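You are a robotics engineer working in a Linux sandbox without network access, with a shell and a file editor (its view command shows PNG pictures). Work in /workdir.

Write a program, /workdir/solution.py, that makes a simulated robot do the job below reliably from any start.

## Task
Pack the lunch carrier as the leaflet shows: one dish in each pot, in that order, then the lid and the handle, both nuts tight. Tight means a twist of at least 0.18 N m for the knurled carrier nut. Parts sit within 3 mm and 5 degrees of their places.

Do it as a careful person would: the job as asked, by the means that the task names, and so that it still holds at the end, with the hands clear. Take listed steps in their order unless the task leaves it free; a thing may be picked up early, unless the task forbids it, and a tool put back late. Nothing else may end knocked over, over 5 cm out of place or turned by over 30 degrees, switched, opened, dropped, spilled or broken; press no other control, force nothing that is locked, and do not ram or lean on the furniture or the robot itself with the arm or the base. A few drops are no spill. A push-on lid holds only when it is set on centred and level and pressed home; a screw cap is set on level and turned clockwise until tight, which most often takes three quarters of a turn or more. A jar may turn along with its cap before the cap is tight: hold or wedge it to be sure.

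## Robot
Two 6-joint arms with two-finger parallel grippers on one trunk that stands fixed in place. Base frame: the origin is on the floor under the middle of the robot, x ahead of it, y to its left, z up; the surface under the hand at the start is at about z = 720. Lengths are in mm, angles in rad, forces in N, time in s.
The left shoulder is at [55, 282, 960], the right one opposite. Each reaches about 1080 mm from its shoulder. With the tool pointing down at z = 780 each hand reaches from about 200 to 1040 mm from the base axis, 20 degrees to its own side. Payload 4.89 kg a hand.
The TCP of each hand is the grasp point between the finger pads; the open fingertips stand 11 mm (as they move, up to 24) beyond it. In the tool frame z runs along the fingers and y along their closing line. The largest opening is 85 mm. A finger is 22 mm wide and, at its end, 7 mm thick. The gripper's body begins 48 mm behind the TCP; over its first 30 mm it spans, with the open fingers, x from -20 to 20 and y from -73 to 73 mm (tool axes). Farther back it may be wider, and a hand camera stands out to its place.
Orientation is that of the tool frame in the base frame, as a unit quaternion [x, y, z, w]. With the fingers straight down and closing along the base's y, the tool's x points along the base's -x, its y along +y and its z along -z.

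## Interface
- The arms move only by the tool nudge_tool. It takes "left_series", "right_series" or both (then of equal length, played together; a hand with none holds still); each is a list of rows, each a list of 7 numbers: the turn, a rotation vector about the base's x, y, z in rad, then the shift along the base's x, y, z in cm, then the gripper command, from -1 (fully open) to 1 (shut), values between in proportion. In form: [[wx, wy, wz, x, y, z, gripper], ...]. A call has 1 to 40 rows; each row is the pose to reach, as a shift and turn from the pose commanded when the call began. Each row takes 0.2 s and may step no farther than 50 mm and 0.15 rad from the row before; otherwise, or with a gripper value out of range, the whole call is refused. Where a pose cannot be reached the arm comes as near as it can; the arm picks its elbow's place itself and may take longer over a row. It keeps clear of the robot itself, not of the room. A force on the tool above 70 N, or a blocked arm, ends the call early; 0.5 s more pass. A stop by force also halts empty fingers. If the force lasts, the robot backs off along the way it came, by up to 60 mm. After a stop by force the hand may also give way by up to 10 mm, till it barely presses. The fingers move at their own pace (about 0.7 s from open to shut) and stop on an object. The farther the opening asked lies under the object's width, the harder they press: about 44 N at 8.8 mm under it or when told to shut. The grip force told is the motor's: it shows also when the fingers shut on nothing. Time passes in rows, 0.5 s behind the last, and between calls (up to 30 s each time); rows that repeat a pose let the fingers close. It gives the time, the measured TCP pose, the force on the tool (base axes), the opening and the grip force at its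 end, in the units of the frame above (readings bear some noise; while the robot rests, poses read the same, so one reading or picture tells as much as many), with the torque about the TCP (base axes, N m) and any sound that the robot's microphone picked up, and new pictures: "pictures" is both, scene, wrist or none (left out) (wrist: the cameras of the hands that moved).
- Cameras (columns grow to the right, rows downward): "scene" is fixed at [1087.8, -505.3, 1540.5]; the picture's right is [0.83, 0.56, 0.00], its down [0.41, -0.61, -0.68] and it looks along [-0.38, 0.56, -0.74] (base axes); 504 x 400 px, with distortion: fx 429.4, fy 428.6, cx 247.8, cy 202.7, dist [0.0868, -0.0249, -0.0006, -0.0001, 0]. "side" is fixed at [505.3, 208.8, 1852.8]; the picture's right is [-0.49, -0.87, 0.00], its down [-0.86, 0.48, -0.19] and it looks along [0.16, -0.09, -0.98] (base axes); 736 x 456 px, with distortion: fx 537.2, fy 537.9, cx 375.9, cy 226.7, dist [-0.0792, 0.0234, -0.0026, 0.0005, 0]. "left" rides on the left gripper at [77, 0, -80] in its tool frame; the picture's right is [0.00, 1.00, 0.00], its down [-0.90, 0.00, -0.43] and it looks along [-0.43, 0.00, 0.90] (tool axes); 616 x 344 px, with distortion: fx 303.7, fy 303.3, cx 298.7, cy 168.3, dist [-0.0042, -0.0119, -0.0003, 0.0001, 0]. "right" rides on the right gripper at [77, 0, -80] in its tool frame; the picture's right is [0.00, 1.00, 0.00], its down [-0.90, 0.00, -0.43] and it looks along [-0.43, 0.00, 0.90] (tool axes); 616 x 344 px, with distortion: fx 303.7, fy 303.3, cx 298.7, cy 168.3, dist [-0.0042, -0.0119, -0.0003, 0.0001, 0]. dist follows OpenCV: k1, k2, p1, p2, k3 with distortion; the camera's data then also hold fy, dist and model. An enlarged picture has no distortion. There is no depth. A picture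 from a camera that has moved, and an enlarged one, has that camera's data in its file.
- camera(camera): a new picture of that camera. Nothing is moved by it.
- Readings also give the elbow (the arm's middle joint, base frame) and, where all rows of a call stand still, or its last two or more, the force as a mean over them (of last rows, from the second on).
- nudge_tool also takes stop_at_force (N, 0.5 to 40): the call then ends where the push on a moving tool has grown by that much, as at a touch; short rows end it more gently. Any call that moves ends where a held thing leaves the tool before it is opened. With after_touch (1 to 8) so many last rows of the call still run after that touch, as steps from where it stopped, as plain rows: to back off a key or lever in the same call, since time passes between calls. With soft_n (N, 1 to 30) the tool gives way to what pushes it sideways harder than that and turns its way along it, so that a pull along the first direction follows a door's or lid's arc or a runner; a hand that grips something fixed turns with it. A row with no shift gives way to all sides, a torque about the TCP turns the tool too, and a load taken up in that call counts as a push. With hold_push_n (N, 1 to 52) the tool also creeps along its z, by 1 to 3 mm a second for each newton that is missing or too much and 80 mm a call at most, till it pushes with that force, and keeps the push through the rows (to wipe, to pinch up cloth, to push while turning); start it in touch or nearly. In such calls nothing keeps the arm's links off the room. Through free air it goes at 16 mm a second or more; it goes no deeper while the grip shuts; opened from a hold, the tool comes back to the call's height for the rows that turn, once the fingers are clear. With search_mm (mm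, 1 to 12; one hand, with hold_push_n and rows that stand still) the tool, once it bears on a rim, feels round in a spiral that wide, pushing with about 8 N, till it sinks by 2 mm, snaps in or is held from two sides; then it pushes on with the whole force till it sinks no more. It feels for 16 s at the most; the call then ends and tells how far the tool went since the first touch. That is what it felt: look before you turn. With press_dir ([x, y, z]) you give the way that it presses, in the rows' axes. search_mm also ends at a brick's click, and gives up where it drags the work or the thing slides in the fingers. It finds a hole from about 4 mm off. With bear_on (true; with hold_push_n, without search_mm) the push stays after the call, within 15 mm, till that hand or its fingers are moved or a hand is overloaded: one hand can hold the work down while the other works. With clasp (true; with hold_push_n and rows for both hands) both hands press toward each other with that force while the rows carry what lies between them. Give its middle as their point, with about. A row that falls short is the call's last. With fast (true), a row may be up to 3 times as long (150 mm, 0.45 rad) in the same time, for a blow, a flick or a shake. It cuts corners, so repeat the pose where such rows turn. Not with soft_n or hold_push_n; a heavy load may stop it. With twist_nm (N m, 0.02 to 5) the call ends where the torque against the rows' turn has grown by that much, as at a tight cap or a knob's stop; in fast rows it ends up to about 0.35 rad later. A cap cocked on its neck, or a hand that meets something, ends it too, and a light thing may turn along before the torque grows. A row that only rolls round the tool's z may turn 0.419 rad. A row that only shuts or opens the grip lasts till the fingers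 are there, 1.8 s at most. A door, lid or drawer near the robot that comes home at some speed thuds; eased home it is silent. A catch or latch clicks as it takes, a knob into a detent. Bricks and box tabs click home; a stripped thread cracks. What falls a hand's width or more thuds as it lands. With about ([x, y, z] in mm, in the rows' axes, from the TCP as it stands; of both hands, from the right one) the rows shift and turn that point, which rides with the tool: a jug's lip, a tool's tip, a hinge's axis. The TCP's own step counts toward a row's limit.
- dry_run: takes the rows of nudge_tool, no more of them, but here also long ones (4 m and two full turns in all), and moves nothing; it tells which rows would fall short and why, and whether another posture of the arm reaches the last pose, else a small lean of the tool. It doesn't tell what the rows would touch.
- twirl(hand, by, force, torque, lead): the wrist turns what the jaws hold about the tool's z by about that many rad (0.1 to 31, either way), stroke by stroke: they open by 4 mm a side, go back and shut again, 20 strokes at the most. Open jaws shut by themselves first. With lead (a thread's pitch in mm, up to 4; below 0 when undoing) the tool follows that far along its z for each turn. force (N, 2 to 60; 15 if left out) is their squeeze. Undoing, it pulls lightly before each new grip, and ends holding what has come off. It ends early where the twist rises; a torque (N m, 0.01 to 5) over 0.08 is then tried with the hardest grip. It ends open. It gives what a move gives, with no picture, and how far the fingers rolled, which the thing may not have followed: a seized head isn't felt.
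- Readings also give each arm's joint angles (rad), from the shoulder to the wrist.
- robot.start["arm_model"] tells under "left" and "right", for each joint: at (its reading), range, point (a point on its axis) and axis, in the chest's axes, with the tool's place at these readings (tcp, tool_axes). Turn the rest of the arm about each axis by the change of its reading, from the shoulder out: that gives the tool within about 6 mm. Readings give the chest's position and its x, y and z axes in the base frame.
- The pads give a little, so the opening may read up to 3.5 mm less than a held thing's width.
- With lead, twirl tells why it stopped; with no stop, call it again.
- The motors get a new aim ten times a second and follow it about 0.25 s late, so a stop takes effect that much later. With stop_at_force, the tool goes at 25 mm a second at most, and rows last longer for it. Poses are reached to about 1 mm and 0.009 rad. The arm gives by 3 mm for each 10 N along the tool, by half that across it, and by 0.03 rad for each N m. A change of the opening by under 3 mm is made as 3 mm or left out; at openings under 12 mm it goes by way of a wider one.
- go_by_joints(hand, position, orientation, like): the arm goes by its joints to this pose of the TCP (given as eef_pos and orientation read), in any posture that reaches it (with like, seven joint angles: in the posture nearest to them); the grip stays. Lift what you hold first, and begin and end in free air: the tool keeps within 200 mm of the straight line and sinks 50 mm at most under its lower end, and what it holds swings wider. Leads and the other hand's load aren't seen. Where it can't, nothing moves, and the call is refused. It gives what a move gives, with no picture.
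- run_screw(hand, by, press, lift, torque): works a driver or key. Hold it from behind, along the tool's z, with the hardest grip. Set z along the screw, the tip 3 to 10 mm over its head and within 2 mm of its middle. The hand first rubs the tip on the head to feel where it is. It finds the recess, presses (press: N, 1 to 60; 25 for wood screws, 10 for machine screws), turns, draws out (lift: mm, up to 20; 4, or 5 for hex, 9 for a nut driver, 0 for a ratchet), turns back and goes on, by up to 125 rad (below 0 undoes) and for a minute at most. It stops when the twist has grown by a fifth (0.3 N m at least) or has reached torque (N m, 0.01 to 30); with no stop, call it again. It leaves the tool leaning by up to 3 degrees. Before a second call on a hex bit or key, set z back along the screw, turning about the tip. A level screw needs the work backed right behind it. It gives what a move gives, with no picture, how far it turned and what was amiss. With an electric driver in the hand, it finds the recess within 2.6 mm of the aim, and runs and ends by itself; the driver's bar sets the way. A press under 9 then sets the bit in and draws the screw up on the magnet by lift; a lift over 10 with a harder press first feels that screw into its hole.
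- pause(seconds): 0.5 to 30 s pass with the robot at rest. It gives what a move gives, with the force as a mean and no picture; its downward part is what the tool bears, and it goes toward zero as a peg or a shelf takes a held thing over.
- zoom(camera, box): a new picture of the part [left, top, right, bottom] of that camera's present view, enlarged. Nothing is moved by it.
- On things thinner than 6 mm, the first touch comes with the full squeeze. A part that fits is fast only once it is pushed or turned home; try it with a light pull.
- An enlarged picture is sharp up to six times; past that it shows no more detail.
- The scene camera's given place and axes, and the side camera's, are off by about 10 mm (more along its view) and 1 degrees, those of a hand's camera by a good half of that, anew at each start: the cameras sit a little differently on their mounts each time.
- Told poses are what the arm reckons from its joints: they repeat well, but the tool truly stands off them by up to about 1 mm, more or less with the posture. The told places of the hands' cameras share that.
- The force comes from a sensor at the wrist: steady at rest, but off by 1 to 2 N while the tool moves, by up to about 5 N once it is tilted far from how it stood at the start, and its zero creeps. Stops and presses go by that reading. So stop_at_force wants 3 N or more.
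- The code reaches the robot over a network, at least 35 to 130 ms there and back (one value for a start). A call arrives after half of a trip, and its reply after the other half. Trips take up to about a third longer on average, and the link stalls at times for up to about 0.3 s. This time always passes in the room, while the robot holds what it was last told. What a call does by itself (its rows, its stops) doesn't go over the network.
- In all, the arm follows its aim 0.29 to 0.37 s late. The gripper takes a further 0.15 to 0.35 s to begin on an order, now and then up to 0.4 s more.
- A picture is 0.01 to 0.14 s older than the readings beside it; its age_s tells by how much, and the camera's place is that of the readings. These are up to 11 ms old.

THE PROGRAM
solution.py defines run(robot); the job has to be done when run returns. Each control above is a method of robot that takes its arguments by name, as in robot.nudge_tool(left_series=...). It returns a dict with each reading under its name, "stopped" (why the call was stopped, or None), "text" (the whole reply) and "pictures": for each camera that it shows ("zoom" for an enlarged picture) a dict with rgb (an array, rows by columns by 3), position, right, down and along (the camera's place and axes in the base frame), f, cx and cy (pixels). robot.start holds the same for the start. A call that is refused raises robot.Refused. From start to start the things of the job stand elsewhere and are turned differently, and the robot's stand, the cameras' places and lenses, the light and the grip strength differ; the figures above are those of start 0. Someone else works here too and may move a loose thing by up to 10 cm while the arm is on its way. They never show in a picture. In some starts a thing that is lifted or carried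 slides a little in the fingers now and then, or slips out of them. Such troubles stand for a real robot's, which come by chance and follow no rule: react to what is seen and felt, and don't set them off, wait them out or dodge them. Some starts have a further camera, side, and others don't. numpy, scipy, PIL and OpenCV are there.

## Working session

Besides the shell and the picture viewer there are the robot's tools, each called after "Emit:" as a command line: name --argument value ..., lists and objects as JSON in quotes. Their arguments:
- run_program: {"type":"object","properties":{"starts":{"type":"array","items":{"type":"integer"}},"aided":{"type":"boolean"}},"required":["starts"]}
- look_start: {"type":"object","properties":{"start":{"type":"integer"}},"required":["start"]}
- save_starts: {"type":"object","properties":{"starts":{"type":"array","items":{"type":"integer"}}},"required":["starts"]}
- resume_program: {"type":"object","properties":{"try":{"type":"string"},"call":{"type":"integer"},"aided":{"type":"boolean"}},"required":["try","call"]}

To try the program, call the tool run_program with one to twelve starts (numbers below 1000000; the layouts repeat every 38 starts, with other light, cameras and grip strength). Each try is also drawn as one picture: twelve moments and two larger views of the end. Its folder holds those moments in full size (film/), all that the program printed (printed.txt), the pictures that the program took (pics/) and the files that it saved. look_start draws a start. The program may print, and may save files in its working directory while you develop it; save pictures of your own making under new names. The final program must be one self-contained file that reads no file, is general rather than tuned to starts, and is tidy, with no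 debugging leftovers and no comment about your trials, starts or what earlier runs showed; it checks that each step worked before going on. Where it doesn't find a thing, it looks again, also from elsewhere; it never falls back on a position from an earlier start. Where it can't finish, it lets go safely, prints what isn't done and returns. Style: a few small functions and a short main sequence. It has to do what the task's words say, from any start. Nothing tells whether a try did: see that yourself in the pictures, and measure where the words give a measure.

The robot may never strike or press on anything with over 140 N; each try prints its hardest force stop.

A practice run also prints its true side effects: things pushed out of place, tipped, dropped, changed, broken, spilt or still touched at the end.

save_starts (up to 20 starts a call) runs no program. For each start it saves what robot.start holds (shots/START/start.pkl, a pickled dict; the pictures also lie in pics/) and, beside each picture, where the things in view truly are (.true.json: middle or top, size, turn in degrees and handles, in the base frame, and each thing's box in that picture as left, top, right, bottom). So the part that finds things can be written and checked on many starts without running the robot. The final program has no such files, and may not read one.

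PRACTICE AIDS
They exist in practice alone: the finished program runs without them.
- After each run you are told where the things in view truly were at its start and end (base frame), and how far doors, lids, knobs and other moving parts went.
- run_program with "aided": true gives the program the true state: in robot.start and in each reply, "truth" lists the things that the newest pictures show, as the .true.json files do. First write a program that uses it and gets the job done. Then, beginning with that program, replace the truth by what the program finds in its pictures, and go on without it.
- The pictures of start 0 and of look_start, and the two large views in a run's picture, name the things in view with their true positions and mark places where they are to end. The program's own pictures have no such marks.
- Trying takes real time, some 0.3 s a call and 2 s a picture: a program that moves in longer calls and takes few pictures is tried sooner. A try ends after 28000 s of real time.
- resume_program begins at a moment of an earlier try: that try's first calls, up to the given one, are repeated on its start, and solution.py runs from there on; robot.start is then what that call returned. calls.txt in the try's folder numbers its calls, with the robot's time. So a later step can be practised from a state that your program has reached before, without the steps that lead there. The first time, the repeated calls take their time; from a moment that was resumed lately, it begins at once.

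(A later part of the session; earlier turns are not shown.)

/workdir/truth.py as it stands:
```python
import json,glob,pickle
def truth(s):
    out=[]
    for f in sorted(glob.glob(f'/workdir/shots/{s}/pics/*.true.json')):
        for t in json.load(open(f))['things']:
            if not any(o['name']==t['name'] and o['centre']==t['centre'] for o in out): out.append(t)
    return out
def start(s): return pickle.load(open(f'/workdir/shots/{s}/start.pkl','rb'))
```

```bash
cd /workdir; ls; ls src dev runs; cat src/a_shapes.py
```

```text
dev
pics
runs
shots
solution.py
src
start0
truth.py
dev:
base.py
c1.py
ex1.py
ex2.py
ex3.py
ex4.py
ex5.py
ex6.py
ex7.py
ex8.py
g1.py
g2.py
g3.py
lib.py
m1.py
sheet.py
t1.py
t2.py
vis0.py

runs:
003_start0
004_start0
005_start0
006_start0
006_start10
006_start17
006_start18
006_start21
006_start31
006_start32
006_start35
007_start0
008_start0
009_start0
010_start0

src:
a_shapes.py
b_sight.py
"""Packs the lunch carrier: four pots with a dish in each, the lid, the handle and two nuts.

The parts are found by colour and measured by fitting their shapes to the edges in the hand
cameras' pictures. Lengths are in mm and angles in rad; a pose is a 4 x 4 matrix.
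"""
import math
from dataclasses import dataclass
from functools import lru_cache

import cv2
import numpy as np
from numpy.linalg import inv, norm
from scipy.optimize import least_squares
from scipy.spatial.transform import Rotation

X, Y, Z = np.eye(3)


class Trouble(Exception):
    """A step did not work."""


# ---------------------------------------------------------------- geometry

def pose(place=(0, 0, 0), turn=(0, 0, 0)):
    T = np.eye(4)
    T[:3, :3] = Rotation.from_rotvec(turn).as_matrix()
    T[:3, 3] = place
    return T


def turned(angle, axis=Z):
    return pose(turn=angle * axis)


def apply(T, points):
    return np.asarray(points, float) @ np.swapaxes(T[..., :3, :3], -1, -2) + (
        T[:3, 3] if T.ndim == 2 else T[:, None, :3, 3])


def unit(v):
    return v / np.maximum(norm(v, axis=-1, keepdims=True), 1e-9)


def rotvec(T):
    return Rotation.from_matrix(T[:3, :3]).as_rotvec()


def swing(a, b):
    """The shortest turn from direction a to direction b."""
    return unit(np.cross(a, b)) * math.acos(np.clip(a @ b, -1, 1))


def tilt(T):
    return math.acos(np.clip(T[2, 2], -1, 1))


def levelled(T):
    return pose(T[:3, 3], Z * math.atan2(T[1, 0], T[0, 0]))


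def around(count):
    return np.linspace(-math.pi, math.pi, count, endpoint=False)


def circle(radius, z, count=64):
    a = around(count)
    return np.column_stack([radius * np.cos(a), radius * np.sin(a), np.full(count, z)])


class Piece:
    """A convex body of revolution, given by its (radius, height) profile, perhaps with a bore.

    rings are the circles that show on its top. outline tells how far its outline can be trusted
    to show: the flanks of polished pieces mirror the table.
    """

    def __init__(self, profile, at=(0, 0, 0), axis=Z, bore=0, rings=(), outline=0):
        self.T = pose(at, swing(Z, unit(np.array(axis, float))))
        radii, heights = zip(*profile)
        self.tube = np.r_[inv(self.T).ravel(), bore or -1, max(radii), min(heights), max(heights)]
        self.skin = apply(self.T, np.vstack([circle(r, z) for r, z in profile]))
        self.rings = [apply(self.T, circle(r, z)) for r, z in rings]
        self.outline = outline


def rod(start, end, radius, **more):
    line = np.subtract(end, start)
    return Piece([(radius, 0), (radius, norm(line))], start, line, **more)


def tubes(pieces, T):
    """The pieces at pose T as plain tubes, one a row: base-to-tube matrix, radii and heights."""
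    rows = np.array([piece.tube for piece in pieces])
    rows[:, :16] = (rows[:, :16].reshape(-1, 4, 4) @ inv(T)).reshape(-1, 16)
    return rows


def blocked(solids, eye, points):
    """For each tube and point, whether the tube stands between the point and the eye."""
    frames, (bore, radius, low, high) = solids[:, :16].reshape(-1, 4, 4), solids[:, 16:].T[..., None]
    a = apply(frames, points)
    d = apply(frames, [eye]) - a + 1e-9
    first, last = np.clip(np.sort([(low + 0.3 - a[..., 2]) / d[..., 2],
                                   (high - 0.3 - a[..., 2]) / d[..., 2]], axis=0), 0, 1)
    aa, ad, dd = (p[..., 0] * q[..., 0] + p[..., 1] * q[..., 1] for p, q in ((a, a), (a, d), (d, d)))
    r0, r1, least = (np.sqrt(abs(aa + 2 * t * ad + t * t * dd))
                     for t in (first, last, np.clip(-ad / dd, first, last)))
    return (last > first) & (least < radius - 0.3) & (np.maximum(r0, r1) > bore + 0.3)


def clearance(solids, points):
    """The least distance from any of the points to any of the tubes."""
    frames, (bore, radius, low, high) = solids[:, :16].reshape(-1, 4, 4), solids[:, 16:].T[..., None]
    a = apply(frames, points)
    r, z = np.hypot(a[..., 0], a[..., 1]), a[..., 2]
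    return np.maximum(np.maximum(r - radius, bore - r), np.maximum(low - z, z - high)).min(initial=99)


# ---------------------------------------------------------------- the parts

DOWN = turned(math.pi, Y)       # fingers straight down, the camera on the robot's side
ROD_X, ROD_TOP = 68, 171.5      # the frame's rods; each part's x runs through its two ears
POT_SEAT, POT_STEP, POT_FLOOR, LID_SEAT, HANDLE_SEAT = 6, 34, 6, 142, 150
NUT_START, NUT_SEAT, NUT_PITCH = 160, 154, 1.0


@dataclass(eq=False)
class Kind:
    name: str
    pieces: list        # its origin is the middle of its foot
    colour: tuple       # log red/green, log blue/green and log brightness, against the wood
    patch: tuple        # radius and height of the patch that has this colour
    width: float = 0    # between the fingers
    squeeze: float = 0  # the opening to ask for
    eared: bool = False
    shading: float = 1  # how much brightness counts in its edges, beside colour

    def __post_init__(self):
        self.points = np.vstack([piece.skin[::4] for piece in self.pieces])
        self.middle = Z * self.points[:, 2].max() / 2
        self.radius = norm(self.points - self.middle, axis=1).max()


def ears(radius, top, tab):
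    return [piece for side in (1, -1) for piece in (
        Piece([(radius, top - 4), (radius, top)], side * ROD_X * X, bore=4, rings=[(radius, top), (4, top)]),
        Piece([(6.5, top - 4), (6.5, top + 1)], side * tab * X))]


FRAME = Kind('frame', [Piece([(58, 0), (58, 6)], rings=[(58, 6)])] + [piece for s in (1, -1) for piece in (
    rod((s * ROD_X, 0, 6), (s * ROD_X, 0, 150), 2.85, outline=1),
    Piece([(3.05, 150), (3.05, ROD_TOP - 1), (2.2, ROD_TOP)], s * ROD_X * X, outline=1),
    Piece([(11, 0), (11, 7)], s * 60 * X))],
    (-0.2, 0.32, 0.2), (58, 6), width=6, eared=True)
POT = Kind('pot', [Piece([(54.35, 34), (54.35, 38)], bore=50.8, rings=[(54.35, 36.5), (50.8, 36.5)]),
                   Piece([(53.5, 4), (53.5, 34)], bore=51), Piece([(49, 0), (49, 6)])] + ears(9.5, 30, 59),
           (-0.2, 0.28, 0.3), (50, 20), width=5, eared=True)
LID = Kind('lid', [Piece([(55, 4), (55, 7)], rings=[(55, 6.7)]), Piece([(49, 0), (49, 4)]),
                   Piece([(11, 18), (11, 26.5), (9.5, 28)], outline=0.5), Piece([(7.5, 7), (7.5, 18)])]
           + ears(9.5, 8, 57), (-0.5, 0.86, -0.26), (55, 8), width=22, eared=True)
HANDLE = Kind('handle', [Piece([(7, -31), (8.75, -20), (8.75, 20), (7, 31)], 52.5 * Z, X, outline=1)] + [
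    piece for s in (1, -1) for piece in (rod((s * 35, 0, 15), (s * 35, 0, 52), 2.5),
                                         rod((s * 56, 0, 4), (s * 35, 0, 15), 2.5))]
              + ears(12, 4, 56), (0.5, 0.17, -0.47), (10, 55), width=17.5, eared=True)
NUT = Kind('nut', [Piece([(13.5, 6), (13.5, 16)], rings=[(3.3, 16), (13.5, 16)], outline=0.7),
                   Piece([(6, 0), (6, 6)], outline=0.7)],
           (0.11, -0.52, -0.3), (13.5, 12), width=27, squeeze=24, shading=0.6)
DISHES = [
    Kind('corn cake', [Piece([(24, 0), (27.8, 5), (27.8, 15.3), (24, 20)], outline=1)],
         (-0.14, 0.05, 0.42), (28, 18), width=56, squeeze=50.5, shading=0.35),
    Kind('pork patty', [Piece([(23, 0), (26.6, 4), (26.6, 18), (22, 22)], outline=1)],
         (0.15, 0.14, -0.36), (27, 20), width=54, squeeze=51, shading=0.35),
    Kind('sauce tub', [Piece([(24.5, 16), (24.5, 22)], outline=1), Piece([(19, 0), (23, 16)], outline=1)],
         (-0.81, -0.16, -0.1), (24.5, 20), width=49, squeeze=47.5, shading=0.35),
    Kind('flan', [Piece([(27, 19), (27, 20)], rings=[(27, 20), (24.1, 20)]), Piece([(21, 0), (25.5, 19)])],
         (0.14, -0.4, 0.03), (24, 20), width=54, squeeze=49.5, shading=0.35)]


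class Part:
    """One thing: its pose is kept relative to what carries it, a hand or the frame, if any."""

    def __init__(self, kind):
        self.kind, self.on, self.local = kind, None, None

    @property
    def T(self):
        return self.local if self.on is None else self.on.T @ self.local

    @T.setter
    def T(self, T):
        self.local = T if self.on is None else inv(self.on.T) @ T

    def rest_on(self, carrier):
        T, self.on = self.T, carrier
        self.T = T

    @property
    def middle(self):
        return apply(self.T, self.kind.middle)


def solids_of(parts):
    return np.vstack([np.empty((0, 20))] + [tubes(p.kind.pieces, p.T) for p in parts if p.local is not None])


def fingertip(width):
    """How far the fingertips stand beyond the TCP at this opening."""
    return 24 - 57.15 * (0.9948 - math.sqrt(1 - (width / 114.3 - 0.102) ** 2))


@lru_cache(maxsize=None)
def gripper(width):
    """The gripper's pieces and points on their surfaces, in the tool frame."""
    tip, bars = fingertip(width), []
    for side in (1, -1):
        for half, out, back, radius in ((11, 4, 4, 4), (11, 5, 12, 5), (11, 6, 21, 6), (11, 7, 31, 7),
                                        (20, 14, 47, 13)):
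            bars.append((np.array([-half, side * (width / 2 + out), tip - back]), 2 * half * X, radius))
        bars.append((np.array([-20, side * (width / 3 + 27), -58]), 40 * X, 18))
    bars += [(np.array([-57, 0, -98]), 157 * X, 25), (-72 * Z, -60 * Z, 38), (-130 * Z, -130 * Z, 46)]
    pieces = [rod(start, start + line, radius) for start, line, radius in bars]
    points = [apply(piece.T, circle(radius, z, max(8, radius)))
              for piece, (_, line, radius) in zip(pieces, bars)
              for z in np.linspace(0, norm(line), int(norm(line) / max(7, radius / 2)) + 1)]
    return pieces, np.vstack(points)
```

```bash
cd /workdir; cat src/b_sight.py; cat dev/lib.py; cat dev/t1.py; cat dev/t2.py
```

```text
# ---------------------------------------------------------------- seeing

class View:
    """One undistorted picture of a hand camera, as log colour ratios and log brightness."""

    def __init__(self, picture, hand):
        red, green, blue = cv2.split(cv2.GaussianBlur(np.log(picture['rgb'].astype(np.float32) + 12), (0, 0), 1))
        self.colour = cv2.merge([red - green, blue - green, (red + green + blue) / 3])
        self.f, self.centre = picture['f'], np.array([picture['cx'], picture['cy']])
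        axes = Rotation.from_matrix(np.column_stack([picture[k] for k in ('right', 'down', 'along')]))
        self.told = pose(picture['position'], axes.as_rotvec())
        self.hand, self.hidden_by = hand, tubes(gripper(round(hand.width))[0][:12], hand.T)

    @property
    def eye(self):
        return self.told @ self.hand.mount

    def pixels(self, seen):
        return seen[..., :2] / np.maximum(seen[..., 2:], 1) * self.f + self.centre

    def project(self, points):
        return self.pixels(apply(inv(self.eye), points))

    def contains(self, pixels):
        return np.all((pixels > 3) & (pixels < np.array(self.colour.shape[1::-1]) - 4), axis=-1)

    def sample(self, pixels):
        return cv2.remap(self.colour, pixels.astype(np.float32), None, cv2.INTER_LINEAR,
                         borderMode=cv2.BORDER_REPLICATE)


def contours(kind, M, view):
    """Points on the part's outlines and rings, each with its normal in the picture, weight and piece."""
    eye, found = inv(M)[:3, 3], [np.zeros((0, 7))]
    for index, piece in enumerate(kind.pieces):
        loops = [(ring, 1) for ring in piece.rings if unit(eye - ring[0]) @ piece.T[:3, 2] > 0.15]
        if piece.outline:
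            hull = cv2.convexHull(view.pixels(apply(M, piece.skin)).astype(np.float32), returnPoints=False)
            loops.append((piece.skin[hull.ravel()], piece.outline))
        for loop, weight in loops:
            loop = np.vstack([loop, loop[:1]])
            steps = np.diff(view.pixels(apply(M, loop)), axis=0)
            arc = np.r_[0, np.cumsum(norm(steps, axis=1) + 1e-6)]
            count = int(np.clip(arc[-1] / 8, 12, 64))
            at = (np.arange(count) + 0.5) * arc[-1] / count
            found.append(np.column_stack([np.interp(at, arc, column) for column in loop.T] + [
                unit(steps[np.searchsorted(arc, at) - 1]) @ [[0, -1], [1, 0]],
                np.full(count, weight), np.full(count, index)]))
    return np.vstack(found)


def trace(kind, T, view):
    """The part's edges that this view should show: points, pixels, normals and weights."""
    rows = contours(kind, inv(view.eye) @ T, view)
    points = apply(T, rows[:, :3])
    pixels = view.project(points)
    hidden = blocked(np.vstack([tubes(kind.pieces, T), view.hidden_by]), view.eye[:3, 3], points)
    hidden[rows[:, 6].astype(int), np.arange(len(rows))] = False
    keep = ~hidden.any(axis=0) & view.contains(pixels)
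    return rows[keep, :3], pixels[keep], rows[keep, 3:5], rows[keep, 5]


def contrast(kind, step):
    return norm(step * np.float32([1.5, 1.5, kind.shading]), axis=-1)


def nearest_edges(kind, view, pixels, normals, reach):
    """For each point, the offset along its normal of a strong edge near it, and that edge's strength."""
    s = np.arange(-reach - 1, reach + 1.01, 0.5)
    line = pixels[:, None] + s[:, None] * normals[:, None]
    profile = sum(view.sample(line + k * normals[:, None, ::-1] * [1, -1]) for k in (-2, 0, 2)) / 3
    slope, s = contrast(kind, profile[:, 2:] - profile[:, :-2]), s[2:-2]
    before, here, after = slope[:, :-2], slope[:, 1:-1], slope[:, 2:]
    peaks = np.where((here >= before) & (here > after), here, 0)
    best = np.arange(len(pixels)), np.argmax(np.sqrt(peaks) * np.exp(-(s / reach) ** 2), axis=1)
    bend = np.minimum((before - 2 * here + after)[best], -1e-9)
    return s[best[1]] + np.clip(0.25 * (before - after)[best] / bend, -0.5, 0.5), peaks[best]


def fit(kind, views, T, reaches=(6, 4, 3, 2), free=(1,) * 6, with_mount=False):
    """Moves T, and perhaps the camera's mount, till the part's edges lie on those in the views.

    free tells which turns and shifts of T, in the part's axes, are allowed.
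    """
    for reach in reaches:
        stiffness = np.diag(np.where(np.r_[free, [with_mount] * 6], np.tile([40] * 3 + [0.03] * 3, 2), 1e12))
        pull = np.zeros(12)
        for view in views:
            points, pixels, normals, weights = trace(kind, T, view)
            if len(points) < 6:
                continue
            offsets, strengths = nearest_edges(kind, view, pixels, normals, reach)
            M = inv(view.eye) @ T
            seen = apply(M, points)
            g = np.column_stack([normals, -np.sum(normals * seen[:, :2], 1) / seen[:, 2]]) * view.f / seen[:, 2:]
            h = g @ M[:3, :3]
            J = np.hstack([np.cross(points, h), h, -np.cross(seen, g), -g])
            weights = weights * np.minimum(strengths / 0.08, 1) / (1 + (offsets / (0.35 * reach)) ** 2)
            stiffness += J.T @ (J * weights[:, None])
            pull += J.T @ (weights * offsets)
        step = np.linalg.solve(stiffness, pull)
        T = T @ pose(step[3:6], step[:3])
        if with_mount:
            views[0].hand.mount = views[0].hand.mount @ pose(step[9:], step[6:9])
    return T


def match(kind, views, T):
    """The share of the part's edges that lie on an edge of the picture, in the worst view."""
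    shares = []
    for view in views:
        _, pixels, normals, weights = trace(kind, T, view)
        if len(pixels) < 12:
            return 0
        offsets, strengths = nearest_edges(kind, view, pixels, normals, 4)
        shares.append(np.average(np.minimum(strengths / 0.04, 1) / (1 + (offsets / 1.6) ** 4), weights=weights))
    return min(shares)


def best_shift(kind, T, view, reach):
    """The shift in pixels that lays the part's edges best on those of the picture."""
    _, pixels, normals, _ = trace(kind, T, view)
    if len(pixels) < 6:
        return np.zeros(2)
    some, s = slice(None, None, 1 + len(pixels) // 110), np.arange(-reach, reach + 1, 2.0)
    shifts = np.stack(np.meshgrid(s, s), axis=-1).reshape(-1, 1, 2)
    outer, inner = (view.sample(shifts + (pixels + k * normals)[some]) for k in (1.5, -1.5))
    return shifts[np.argmax(np.minimum(contrast(kind, outer - inner), 0.25).mean(axis=1)), 0]


def align(kind, views, T, reach=30, with_mount=False):
    """A coarse fit from farther off, by shifting only."""
    middle, mount = apply(T, kind.middle), views[0].hand.mount
    aims = [view.project(middle) + best_shift(kind, T, view, reach) for view in views]

    def misses(p):
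        change = pose(p[3:6], p[6:] / 100) if with_mount else np.eye(4)
        return np.concatenate([view.pixels(apply(inv(view.eye @ change), middle + p[:3])) - aim
                               for view, aim in zip(views, aims)] + [p * np.repeat([0.2, 0.2, 2], 3)])

    p = least_squares(misses, np.zeros(9)).x
    if with_mount:
        views[0].hand.mount = mount @ pose(p[3:6], p[6:] / 100)
    return pose(p[:3]) @ T


def best_spin(kind, views, T):
    """T turned about its own axis till the ears or rods lie on edges."""
    def evidence(spun):
        total = 0
        for view in views:
            _, pixels, normals, _ = trace(kind, spun, view)
            line = pixels[:, None] + np.array([-2.5, 2.5])[:, None] * normals[:, None]
            ends = view.sample(line) if len(line) else np.zeros((1, 2, 3))
            total += np.minimum(contrast(kind, ends[:, 1] - ends[:, 0]), 0.25).mean()
        return total
    return max((T @ turned(a / 2) for a in around(72)), key=evidence)


def postures(kind):
    """The ways in which the part may lie, the likeliest first."""
    if kind is HANDLE:
        return [turned(a / 2) for a in around(24)]
    tilts = {FRAME: [], NUT: [0.3, 0.7, 1.1, 1.57], DISHES[2]: [0.4, 0.9, 1.3]}.get(kind, [0.2, 0.45])
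    return [np.eye(4)] + [turned(a) @ turned(lean, X) for lean in tilts for a in around(8)]


def recognise(kind, views, middle):
    """The best pose of such a part near this point, and how well it matches."""
    best, score = None, -1
    for posture in postures(kind):
        T = fit(kind, views, align(kind, views, pose(middle) @ posture @ pose(-kind.middle)))
        if kind.eared and kind is not HANDLE:
            T = fit(kind, views, best_spin(kind, views, T))
        share = match(kind, views, T)
        if share > score:
            best, score = T, share
        if score > 0.85:
            break
    best = fit(kind, views, best, (3, 2, 2))
    return best, match(kind, views, best)
import sys,glob,pickle,time,os
os.environ.setdefault('OMP_NUM_THREADS','1'); os.environ.setdefault('OPENBLAS_NUM_THREADS','1')
sys.path.insert(0,'/workdir')
for f in sorted(glob.glob('/workdir/src/*.py')): exec(compile(open(f).read(),f,'exec'))
from truth import truth
np.set_printoptions(precision=2,suppress=True,linewidth=200)
class FakeHand:
    def __init__(s): s.mount=np.eye(4); s.wood=np.zeros(3)
def kind_of(name):
    for k in [FRAME,POT,LID,HANDLE,NUT]+DISHES:
        if name.endswith(k.name): return k
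def tpose(t): return pose([*t['centre'][:2],t['centre'][2]-t['size'][2]/2],Z*math.radians(t['yaw']))
def load6(run):
    hands={'left':FakeHand(),'right':FakeHand()}; out=[]
    for e in pickle.load(open(run+'/log.pkl','rb')):
        pic=dict(e['pic']); pic['rgb']=cv2.imdecode(pic['rgb'],1)
        h=hands[e['side']]; h.T=np.eye(4); h.T[:3,:3]=e['R']; h.T[:3,3]=e['p']; h.width=e['w']
        v=View(pic,h); v.rgb=pic['rgb']; v.tag,v.t,v.side=e['tag'],e['t'],e['side']; out.append(v)
    return out
def draw(kind,T,v,scale=1,im=None):
    if im is None: im=cv2.resize(v.rgb,None,fx=scale,fy=scale,interpolation=cv2.INTER_CUBIC)
    for p in trace(kind,T,v)[1]: cv2.circle(im,tuple(np.round(((p+.5)*scale-.5)*16).astype(int)),12,(255,0,255),-1,cv2.LINE_AA,4)
    return im
def tile(ims,out,cols=3):
    h=max(i.shape[0] for i in ims); w=max(i.shape[1] for i in ims)
    W=np.zeros((h*((len(ims)+cols-1)//cols),w*cols,3),np.uint8)
    for k,i in enumerate(ims): W[h*(k//cols):h*(k//cols)+i.shape[0],w*(k%cols):w*(k%cols)+i.shape[1]]=i
    if os.path.exists(out): os.remove(out)
    cv2.imwrite(out,W[...,::-1])
exec(open('/workdir/dev/lib.py').read())
rng=np.random.default_rng(0); ims=[]; store=[]
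for run in sorted(glob.glob('/workdir/runs/006_*')):
    V=load6(run)
    for side,kind in(('left',POT),('right',LID)):
        vs=[v for v in V if v.side==side and v.tag.startswith('cal')]; t0=time.time()
        T=pose(tpose(vs[0].t)[:3,3]+rng.normal(0,4,3))
        T=align(kind,vs,T,44,True); T=fit(kind,vs,T,(6,4,3),with_mount=True); T=best_spin(kind,vs[:3],T); T=fit(kind,vs,T,(5,4,3,2,2),with_mount=True)
        m=vs[0].hand.mount
        print(run[-8:],side,'mount',m[:3,3].round(1),np.degrees(rotvec(m)),'err',T[:3,3]-tpose(vs[0].t)[:3,3],'tilt %.2f'%math.degrees(tilt(T)),'match %.2f'%match(kind,vs,T),'%.1fs'%(time.time()-t0))
        store.append((run,kind.name,vs[0].hand.mount))
        if run.endswith('t0'): ims+=[draw(kind,T,v) for v in (vs[0],vs[4],vs[5])]
tile(ims,'/tmp/a.png'); pickle.dump(store,open('/tmp/mounts.pkl','wb'))
exec(open('/workdir/dev/lib.py').read())
rng=np.random.default_rng(0); ims=[]; mounts=pickle.load(open('/tmp/mounts.pkl','rb')); out={}
for run in sorted(glob.glob('/workdir/runs/006_*')):
    V=load6(run)
    for r,k,m in mounts:
        if r==run: next(v for v in V if v.side==('left' if k=='pot' else 'right')).hand.mount=m
    P=[v for v in V if v.tag in('pair','frame')]
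    for i in range(0,len(P),2):
        vs=P[i:i+2]; t=vs[0].t; kind=kind_of(t['name']); t0=time.time()
        T,q=recognise(kind,vs,np.array(t['centre'])+rng.normal(0,3,3)*[1,1,1])
        e=apply(T,kind.middle)-t['centre']; dy=(math.degrees(math.atan2(T[1,0],T[0,0]))-t['yaw']+90)%180-90 if kind.eared else 0
        row=np.r_[e,dy,math.degrees(tilt(T))-t['tilt'],q,time.time()-t0]; out.setdefault(kind.name,[]).append(row)
        if norm(e)>2.2 or abs(dy)>2 or abs(row[4])>4 or q<0.7:
            print(run[-8:],kind.name,t['tilt'],row); ims+=[draw(kind,T,v) for v in vs[:1]]
for k,r in out.items(): r=np.array(r); print(k,len(r),'median',np.median(r,0),'sd',r.std(0),'minq %.2f'%r[:,5].min())
tile(ims[:12],'/tmp/a.png')
```

```bash
cd /workdir; cat dev/base.py; cat truth.py
```

```text
import math
import numpy as np
import cv2
from scipy.spatial.transform import Rotation as Rot

DOWN = np.array([[-1.0, 0, 0], [0, 1, 0], [0, 0, -1]])

def rz(a):
    return Rot.from_rotvec([0, 0, a]).as_matrix()

def rot(v):
    return Rot.from_rotvec(v).as_matrix()

class Arm:
    def __init__(self, robot, side):
        self.robot, self.side = robot, side
        self.read(robot.start)
        self.cp, self.cR = self.p.copy(), self.R.copy()
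        self.grip = -1.0
    def read(self, r):
        s = self.side
        self.last = r
        self.p = np.array(r[s + '_eef_pos'], float)
        self.R = Rot.from_quat(r[s + '_orientation']).as_matrix()
        self.F = np.array(r[s + '_wrist_force'], float)
        self.M = np.array(r[s + '_moment'], float)
        self.width = r[s + '_grip_width']
        self.gf = r[s + '_grip_force']
        self.q = np.array(r[s + '_joint angles'], float)
    def move(self, p=None, R=None, grip=None, step=40.0, turn=0.13, hold=1, **kw):
        p = self.cp if p is None else np.array(p, float)
        R = self.cR if R is None else R
        if grip is not None: self.grip = grip
        while True:
            w = Rot.from_matrix(R @ self.cR.T).as_rotvec()
            d = p - self.cp
            n = max(1, math.ceil(np.linalg.norm(d) / step), math.ceil(np.linalg.norm(w) / turn))
            m = min(n, 40 - hold)
            rows = [[*(w * i / n), *(d * i / n / 10), self.grip] for i in range(1, m + 1)]
            if m == n: rows += [rows[-1]] * hold
            r = self.robot.nudge_tool(**{self.side + '_series': [[float(x) for x in row] for row in rows]}, **kw)
            self.read(r)
            if r['stopped']:
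                self.cp, self.cR = self.p.copy(), self.R.copy()
                return r
            self.cp = self.cp + d * m / n
            self.cR = rot(w * m / n) @ self.cR
            if np.linalg.norm(self.cp - self.p) > 4 and np.linalg.norm(self.F) < 8:
                print('short', self.cp - self.p); self.cp, self.cR = self.p.copy(), self.R.copy(); return r
            if m == n: return r

def G(w): return float(np.clip(1 - (w - 0.4) / 42.55, -1, 1))
def tip(w): return 24 - 57.15 * (0.9948 - math.sqrt(1 - (w / 114.3 - 0.102) ** 2))
def Z(u, v, k): return [u - 308 / k, v - 172 / k, u + 308 / k, v + 172 / k]
def show(a, tag=''):
    r = a.last
    print(tag, a.side, 't', r['clock'], a.p, 'F', a.F, 'M', a.M, 'w', a.width, 'gf', a.gf, r['stopped'], [l for l in r['text'].split('\n') if not l.startswith(('left_', 'right_', 'chest', 'clock'))])
def tr(r, *names):
    for t in r.get('truth', []):
        if any(n in t['name'] for n in names): print('   ', t['name'], t['centre'], t['yaw'], t['tilt'], t['foot_top_z'], {k:v for k,v in t.items() if k not in ('name','centre','yaw','tilt','foot_top_z','box','size')})
import json,glob,pickle
def truth(s):
    out=[]
    for f in sorted(glob.glob(f'/workdir/shots/{s}/pics/*.true.json')):
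        for t in json.load(open(f))['things']:
            if not any(o['name']==t['name'] and o['centre']==t['centre'] for o in out): out.append(t)
    return out
def start(s): return pickle.load(open(f'/workdir/shots/{s}/start.pkl','rb'))
```

```bash
cd /workdir; ls start0/pics; cat dev/ex5.py | head -120; ls runs/006_start0 runs/007_start0; python -c "
from truth import *
for t in truth(0): print(t)
"
```

```text
000_left.json
000_left.png
000_right.json
000_right.png
000_scene.json
000_scene.png
000_side.json
000_side.png
def run(robot):
    L, A = Arm(robot,'left'), Arm(robot,'right')
    T=robot.start['truth']
    def named(n): return [t for t in T if n in t['name']]
    fy=math.radians(-88); F=np.array([749,70,0.])
    def axes(yaw): return np.array([math.cos(yaw),math.sin(yaw),0]), np.array([-math.sin(yaw),math.cos(yaw),0])
    def park(a): a.move([a.cp[0],a.cp[1],1000]); a.move([520,380 if a is L else -380,1050],DOWN)
    def pot(t,k):
        yaw=math.radians((t['yaw']+180)%180-180); e,n=axes(yaw)
        g=np.array(t['centre'])-52.3*n
        L.move([*g[:2],1000],rz(yaw)@DOWN,grip=G(30))
        L.move([*g[:2],810]); L.move([*g[:2],774],stop_at_force=5)
        L.move(grip=1,hold=6); show(L,'grip')
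        L.move([*g[:2],985])
        e,n=axes(fy); g=F-52.3*n
        L.move([*g[:2],985],rz(fy)@DOWN); L.move([*g[:2],925],pictures='wrist',hold=3); show(L,'above'); tr(L.last,'pot','frame')
        L.move([*g[:2],905],stop_at_force=3,step=2,pictures='wrist'); show(L,'in'); tr(L.last,'pot','frame')
        L.move([*g[:2],770+34*k],stop_at_force=4,step=5,pictures='wrist'); show(L,'seat'); tr(L.last,'pot','frame')
        L.move(grip=G(16),hold=3); L.move([*g[:2],960],pictures='wrist'); tr(L.last,'pot','frame')
        park(L)
    def dish(name,w,k):
        t=named(name)[0]; c=t['centre']; d=t['size'][0]; z=t['foot_top_z'][0]+4+tip(w)+(4 if t['tilt'] else 0)
        A.move([c[0],c[1],1000],DOWN,grip=G(d+16)); A.move([c[0],c[1],800]); A.move([c[0],c[1],z],stop_at_force=4)
        A.move(grip=G(w),hold=5); show(A,name)
        A.move([c[0],c[1],985]); A.move([*F[:2],985],rz(fy+1.57+0.78)@DOWN,pictures='wrist'); tr(A.last,name)
        zz=z-734+738+34*k
        A.move([*F[:2],zz+30]); A.move([*F[:2],zz-6],stop_at_force=3,step=2,pictures='wrist'); show(A,'down'); tr(A.last,name,'pot','frame')
        A.move(grip=G(d+8),hold=4); A.move([*F[:2],985],pictures='wrist'); tr(A.last,name,'pot','frame'); park(A)
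    park(A)
    for k,(t,(name,w)) in enumerate(zip(named('pot'),(('corn',52),('patty',51.5),('green',48),('flan',50)))):
        pot(t,k); dish(name,w,k)
    c=named('lid')[0]['centre']
    A.move([*c[:2],1000],rz(fy+math.pi/2)@DOWN,grip=G(45)); A.move([*c[:2],800]); A.move([*c[:2],730+11+tip(22)],stop_at_force=4); A.move(grip=1,hold=5); show(A,'lid')
    A.move([*c[:2],985]); A.move([*F[:2],985]); A.move([*F[:2],945],pictures='wrist'); tr(A.last,'lid','frame')
    A.move([*F[:2],895],stop_at_force=4,step=2,pictures='wrist'); show(A,'lid down'); tr(A.last,'lid','frame')
    A.move(grip=G(45),hold=4); A.move([*F[:2],985],pictures='wrist'); tr(A.last,'lid','frame')
    c=named('handle')[0]['centre']
    A.move([*c[:2],985],rz(fy)@DOWN); A.move([*c[:2],830]); A.move([*c[:2],782.5+8],stop_at_force=4); A.move(grip=1,hold=5); show(A,'handle')
    A.move([*c[:2],1000]); A.move([*F[:2],1000]); A.move([*F[:2],972],pictures='wrist'); tr(A.last,'handle','frame')
    A.move([*F[:2],925],stop_at_force=4,step=2,pictures='wrist'); show(A,'handle down'); tr(A.last,'handle','frame')
    A.move(grip=G(45),hold=4); A.move([*F[:2],1020],pictures='both'); tr(A.last,'handle','frame','lid','pot')
runs/006_start0:
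calls.txt
film
film.png
log.pkl
pics
printed.txt
solution.py

runs/007_start0:
calls.txt
film
film.png
pics
printed.txt
solution.py
{'name': 'lunch carrier frame', 'centre': [749.0, 70.0, 816.0], 'size': [160.0, 116.0, 173.0], 'yaw': -88.0, 'tilt': 0, 'foot_top_z': [730.0, 902.0], 'box': [55, 185, 229, 313]}
{'name': 'carrier pot', 'centre': [783.0, 250.0, 749.0], 'size': [155.0, 109.0, 38.0], 'yaw': -148.0, 'tilt': 0, 'foot_top_z': [730.0, 768.0], 'box': [256, 208, 329, 280]}
{'name': 'thick corn cake', 'centre': [707.0, -240.0, 744.0], 'size': [56.0, 56.0, 20.0], 'yaw': 49.0, 'tilt': 0, 'foot_top_z': [734.0, 754.0], 'box': [-25, 184, -9, 216]}
{'name': 'carrier pot', 'centre': [620.0, 240.0, 749.0], 'size': [155.0, 109.0, 38.0], 'yaw': -88.0, 'tilt': 0, 'foot_top_z': [730.0, 768.0], 'box': [224, 101, 343, 186]}
{'name': 'pork patty', 'centre': [765.0, -319.0, 745.0], 'size': [54.0, 54.0, 22.0], 'yaw': -88.0, 'tilt': 0, 'foot_top_z': [734.0, 756.0]}
{'name': 'carrier pot', 'centre': [822.0, 459.0, 749.0], 'size': [155.0, 109.0, 38.0], 'yaw': -49.0, 'tilt': 0, 'foot_top_z': [730.0, 768.0], 'box': [383, 228, 471, 295]}
{'name': 'green sauce tub', 'centre': [603.0, -225.0, 744.0], 'size': [49.0, 49.0, 22.0], 'yaw': 177.0, 'tilt': 9, 'foot_top_z': [729.0, 759.0]}
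{'name': 'carrier pot', 'centre': [579.0, 438.0, 749.0], 'size': [155.0, 109.0, 38.0], 'yaw': 82.0, 'tilt': 0, 'foot_top_z': [730.0, 768.0], 'box': [380, 67, 501, 158]}
{'name': 'little caramel flan', 'centre': [597.0, -304.0, 742.0], 'size': [54.0, 54.0, 20.0], 'yaw': -23.0, 'tilt': 6, 'foot_top_z': [728.0, 756.0]}
{'name': 'carrier lid', 'centre': [634.0, -99.0, 744.0], 'size': [155.0, 110.0, 28.0], 'yaw': -88.0, 'tilt': 0, 'foot_top_z': [730.0, 758.0], 'box': [-9, 113, 98, 186]}
{'name': 'carrier handle', 'centre': [614.0, 65.0, 760.0], 'size': [160.0, 24.0, 61.0], 'yaw': -88.0, 'tilt': 0, 'foot_top_z': [730.0, 791.0], 'box': [100, 125, 214, 158]}
{'name': 'knurled carrier nut', 'centre': [819.0, -49.0, 738.0], 'size': [27.0, 27.0, 16.0], 'yaw': -160.0, 'tilt': 0, 'foot_top_z': [730.0, 746.0], 'box': [102, 249, 121, 266]}
{'name': 'knurled carrier nut', 'centre': [833.0, -151.0, 738.0], 'size': [27.0, 27.0, 16.0], 'yaw': -48.0, 'tilt': 0, 'foot_top_z': [730.0, 746.0], 'box': [44, 255, 65, 272]}
{'name': 'green serving mat', 'centre': [713.0, -276.0, 732.0], 'size': [176.0, 200.0, 4.0], 'yaw': -88.0, 'tilt': 0, 'foot_top_z': [730.0, 734.0], 'box': [-25, 135, 34, 251]}
{'name': 'lunch board', 'centre': [699.0, 68.0, 725.0], 'size': [880.0, 290.0, 10.0], 'yaw': -88.0, 'tilt': 0, 'foot_top_z': [720.0, 730.0], 'box': [-24, 75, 487, 271]}
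```

View /workdir/start0/pics/000_scene.png

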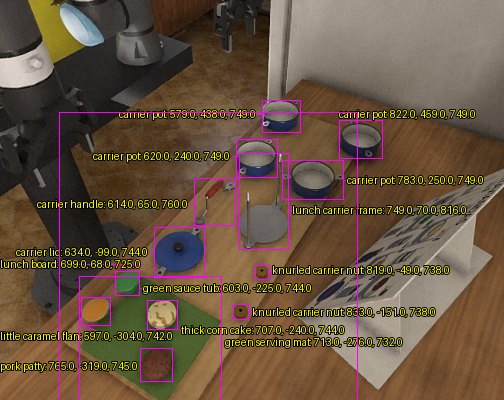

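```bash
cd /workdir; python dev/t1.py; python dev/t2.py
```

```text
6_start0 left mount [-2.7  0.3  4.2] [ 0.68 -0.53  0.28] err [ 0.15  0.75 -0.81] tilt 0.17 match 0.93 0.3s
6_start0 right mount [-1.2 -0.1  4.2] [ 0.09 -0.15 -0.18] err [ 0.07  0.69 -0.76] tilt 0.20 match 0.96 0.3s
_start10 left mount [ 3.2 -4.2 -3. ] [-0.68  0.19 -0.12] err [-0.38 -0.62 -1.13] tilt 0.17 match 0.92 0.3s
_start10 right mount [-4.3 -2.1 -5.9] [-0.03 -0.12  0.  ] err [-0.65  0.37 -0.48] tilt 0.32 match 0.83 0.3s
_start17 left mount [5.  0.3 3.1] [-0.15 -0.04 -0.15] err [ 0.54 -0.48 -0.03] tilt 0.39 match 0.92 0.3s
_start17 right mount [-5.5  1.6 -9.5] [-0.55  0.35  0.38] err [ 0.62 -0.02  0.27] tilt 0.16 match 0.94 0.3s
_start18 left mount [-0.4  0.5 -9.5] [-0.06 -0.39 -0.51] err [ 0.53 -0.52 -0.29] tilt 0.26 match 0.95 0.3s
_start18 right mount [-2.  -6.9  5.9] [ 0.05 -0.26  0.7 ] err [ 0.68 -0.71 -0.02] tilt 0.28 match 0.93 0.3s
_start21 left mount [-0.1  0.   1.1] [-0.03  0.99  0.75] err [ 0.41 -0.54 -0.26] tilt 0.09 match 0.94 0.3s
_start21 right mount [-4.6 -2.9  2.3] [ 0.33  0.29 -0.1 ] err [-0.22 -0.81  0.35] tilt 0.13 match 0.96 0.3s
_start31 left mount [ 2.6  0.8 11. ] [ 0.41  0.01 -0.02] err [-0.34 -0.67 -0.37] tilt 0.68 match 0.87 0.3s
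_start31 right mount [-1.2  1.5 -5.4] [-0.2  -0.33 -0.21] err [ 0.37 -0.15 -0.57] tilt 0.12 match 0.94 0.3s
_start32 left mount [-3.3 -1.4  2.2] [ 0.57 -0.36  0.34] err [ 0.93 -0.62 -0.37] tilt 0.35 match 0.94 0.3s
_start32 right mount [-2.7  2.1  9.7] [ 0.32 -0.31  0.01] err [ 1.22  0.82 -0.14] tilt 0.09 match 0.92 0.3s
_start35 left mount [ 3.5  4.2 -1.8] [-0.07 -0.05 -0.17] err [0.74 0.65 0.01] tilt 0.32 match 0.92 0.3s
_start35 right mount [ 6.  -5.4 -3.4] [-0.36  0.21  0.06] err [0.67 0.48 0.17] tilt 0.10 match 0.94 0.3s
6_start0 corn cake 0 [ 1.53  1.55 -2.31  0.    0.76  0.97  0.02]
6_start0 pork patty 0 [ 0.95  0.79 -2.87  0.    4.96  0.85  0.31]
6_start0 sauce tub 9 [ 0.52  1.48 -0.57  0.   -6.95  0.68  0.57]
6_start0 nut 0 [ 0.93  1.83 -0.98  0.    8.56  0.67  0.78]
_start10 corn cake 0 [-0.51  0.87 -1.47  0.    5.05  0.71  0.3 ]
_start10 pork patty 7 [-0.39  0.96 -2.68  0.    3.58  0.7   0.33]
_start10 flan 0 [-0.37  0.48 -0.82  0.    0.56  0.57  0.33]
_start10 nut 0 [ 0.58  0.57 -0.2   0.   14.82  0.51  0.74]
_start10 nut 0 [ 2.26  1.18  0.55  0.   42.76  0.49  0.73]
_start17 handle 0 [ 3.02 -0.67 -0.99  4.5   4.25  0.62  0.61]
_start17 pork patty 0 [ 0.39 -0.68 -1.    0.    4.77  0.6   0.27]
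_start17 nut 0 [2.26 0.21 0.01 0.   0.35 0.9  0.03]
_start18 pork patty 0 [ 0.97 -0.62 -1.31  0.    6.38  0.71  0.3 ]
_start18 sauce tub 10 [ 1.15 -0.59 -0.96  0.   -7.8   0.51  0.55]
_start18 flan 0 [ 0.22 -0.43  0.25  0.   11.44  0.47  0.35]
_start18 nut 61 [-0.59  4.49  6.81  0.   28.44  0.39  0.73]
_start18 nut 0 [ 2.06 -0.63 -0.32  0.   10.85  0.52  0.75]
_start21 pork patty 0 [-0.06 -0.31 -1.4   0.    5.38  0.8   0.28]
_start21 sauce tub 0 [-0.39 -0.99 -0.74  0.    2.22  0.65  0.55]
_start21 flan 30 [ 0.06 -0.61 -1.42  0.   -2.67  0.52  0.34]
_start31 pot 0 [ 2.31  1.23 -5.82  1.33  2.28  0.56  2.45]
_start31 pork patty 0 [ 0.33 -1.13 -1.59  0.   11.16  0.47  0.29]
_start31 sauce tub 72 [ 1.36  1.07 -1.19  0.    1.66  0.67  0.55]
_start31 nut 0 [0.55 1.   0.22 0.   6.23 0.53 0.71]
_start32 corn cake 0 [ 1.79  0.77 -1.71  0.    1.75  0.67  0.29]
_start32 pork patty 0 [ 0.87  0.58 -2.82  0.    5.66  0.66  0.3 ]
_start32 sauce tub 9 [ 2.08  0.77 -1.19  0.    5.47  0.53  0.58]
_start32 nut 0 [ 1.65  0.22 -0.95  0.    9.3   0.57  0.74]
_start32 nut 41 [ 0.86  1.25 -0.28  0.   -0.48  0.49  0.76]
_start35 pork patty 0 [ 1.22  0.42 -1.01  0.    5.43  0.79  0.28]
_start35 flan 23 [0.56 1.21 0.3  0.   2.57 0.63 0.36]
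_start35 nut 90 [7.02 0.92 0.47 0.   0.7  0.72 0.84]
frame 16 median [ 0.01 -0.41 -0.42  0.42  0.12  0.88  0.14] sd [0.54 0.8  0.45 0.54 0.28 0.05 0.  ] minq 0.78
pot 32 median [ 0.14 -0.12 -0.27  0.25  0.36  0.94  0.16] sd [0.64 0.5  1.1  0.39 0.41 0.07 0.4 ] minq 0.56
handle 8 median [ 0.55 -0.19 -0.43  0.22  0.37  0.93  0.03] sd [1.04 0.57 0.39 1.44 1.29 0.1  0.22] minq 0.62
lid 8 median [ 0.27  0.34 -0.26  0.13  0.4   0.96  0.15] sd [0.67 0.61 0.28 0.18 0.18 0.06 0.77] minq 0.82
corn cake 8 median [ 1.18  0.53 -1.23  0.    0.94  0.93  0.02] sd [0.76 0.75 0.55 0.   1.54 0.12 0.12] minq 0.67
pork patty 8 median [ 0.63  0.05 -1.5   0.    5.4   0.7   0.29] sd [0.53 0.73 0.76 0.   2.12 0.11 0.02] minq 0.47
sauce tub 8 median [ 0.98  0.64 -0.85  0.    2.19  0.68  0.56] sd [0.77 0.83 0.39 0.   4.51 0.11 0.18] minq 0.51
flan 8 median [ 0.39  0.36 -0.33  0.    0.21  0.69  0.33] sd [0.46 0.68 0.66 0.   3.97 0.2  0.14] minq 0.47
nut 16 median [0.89 0.63 0.02 0.   1.06 0.69 0.74] sd [ 1.75  1.19  1.75  0.   11.75  0.18  0.35] minq 0.39
```

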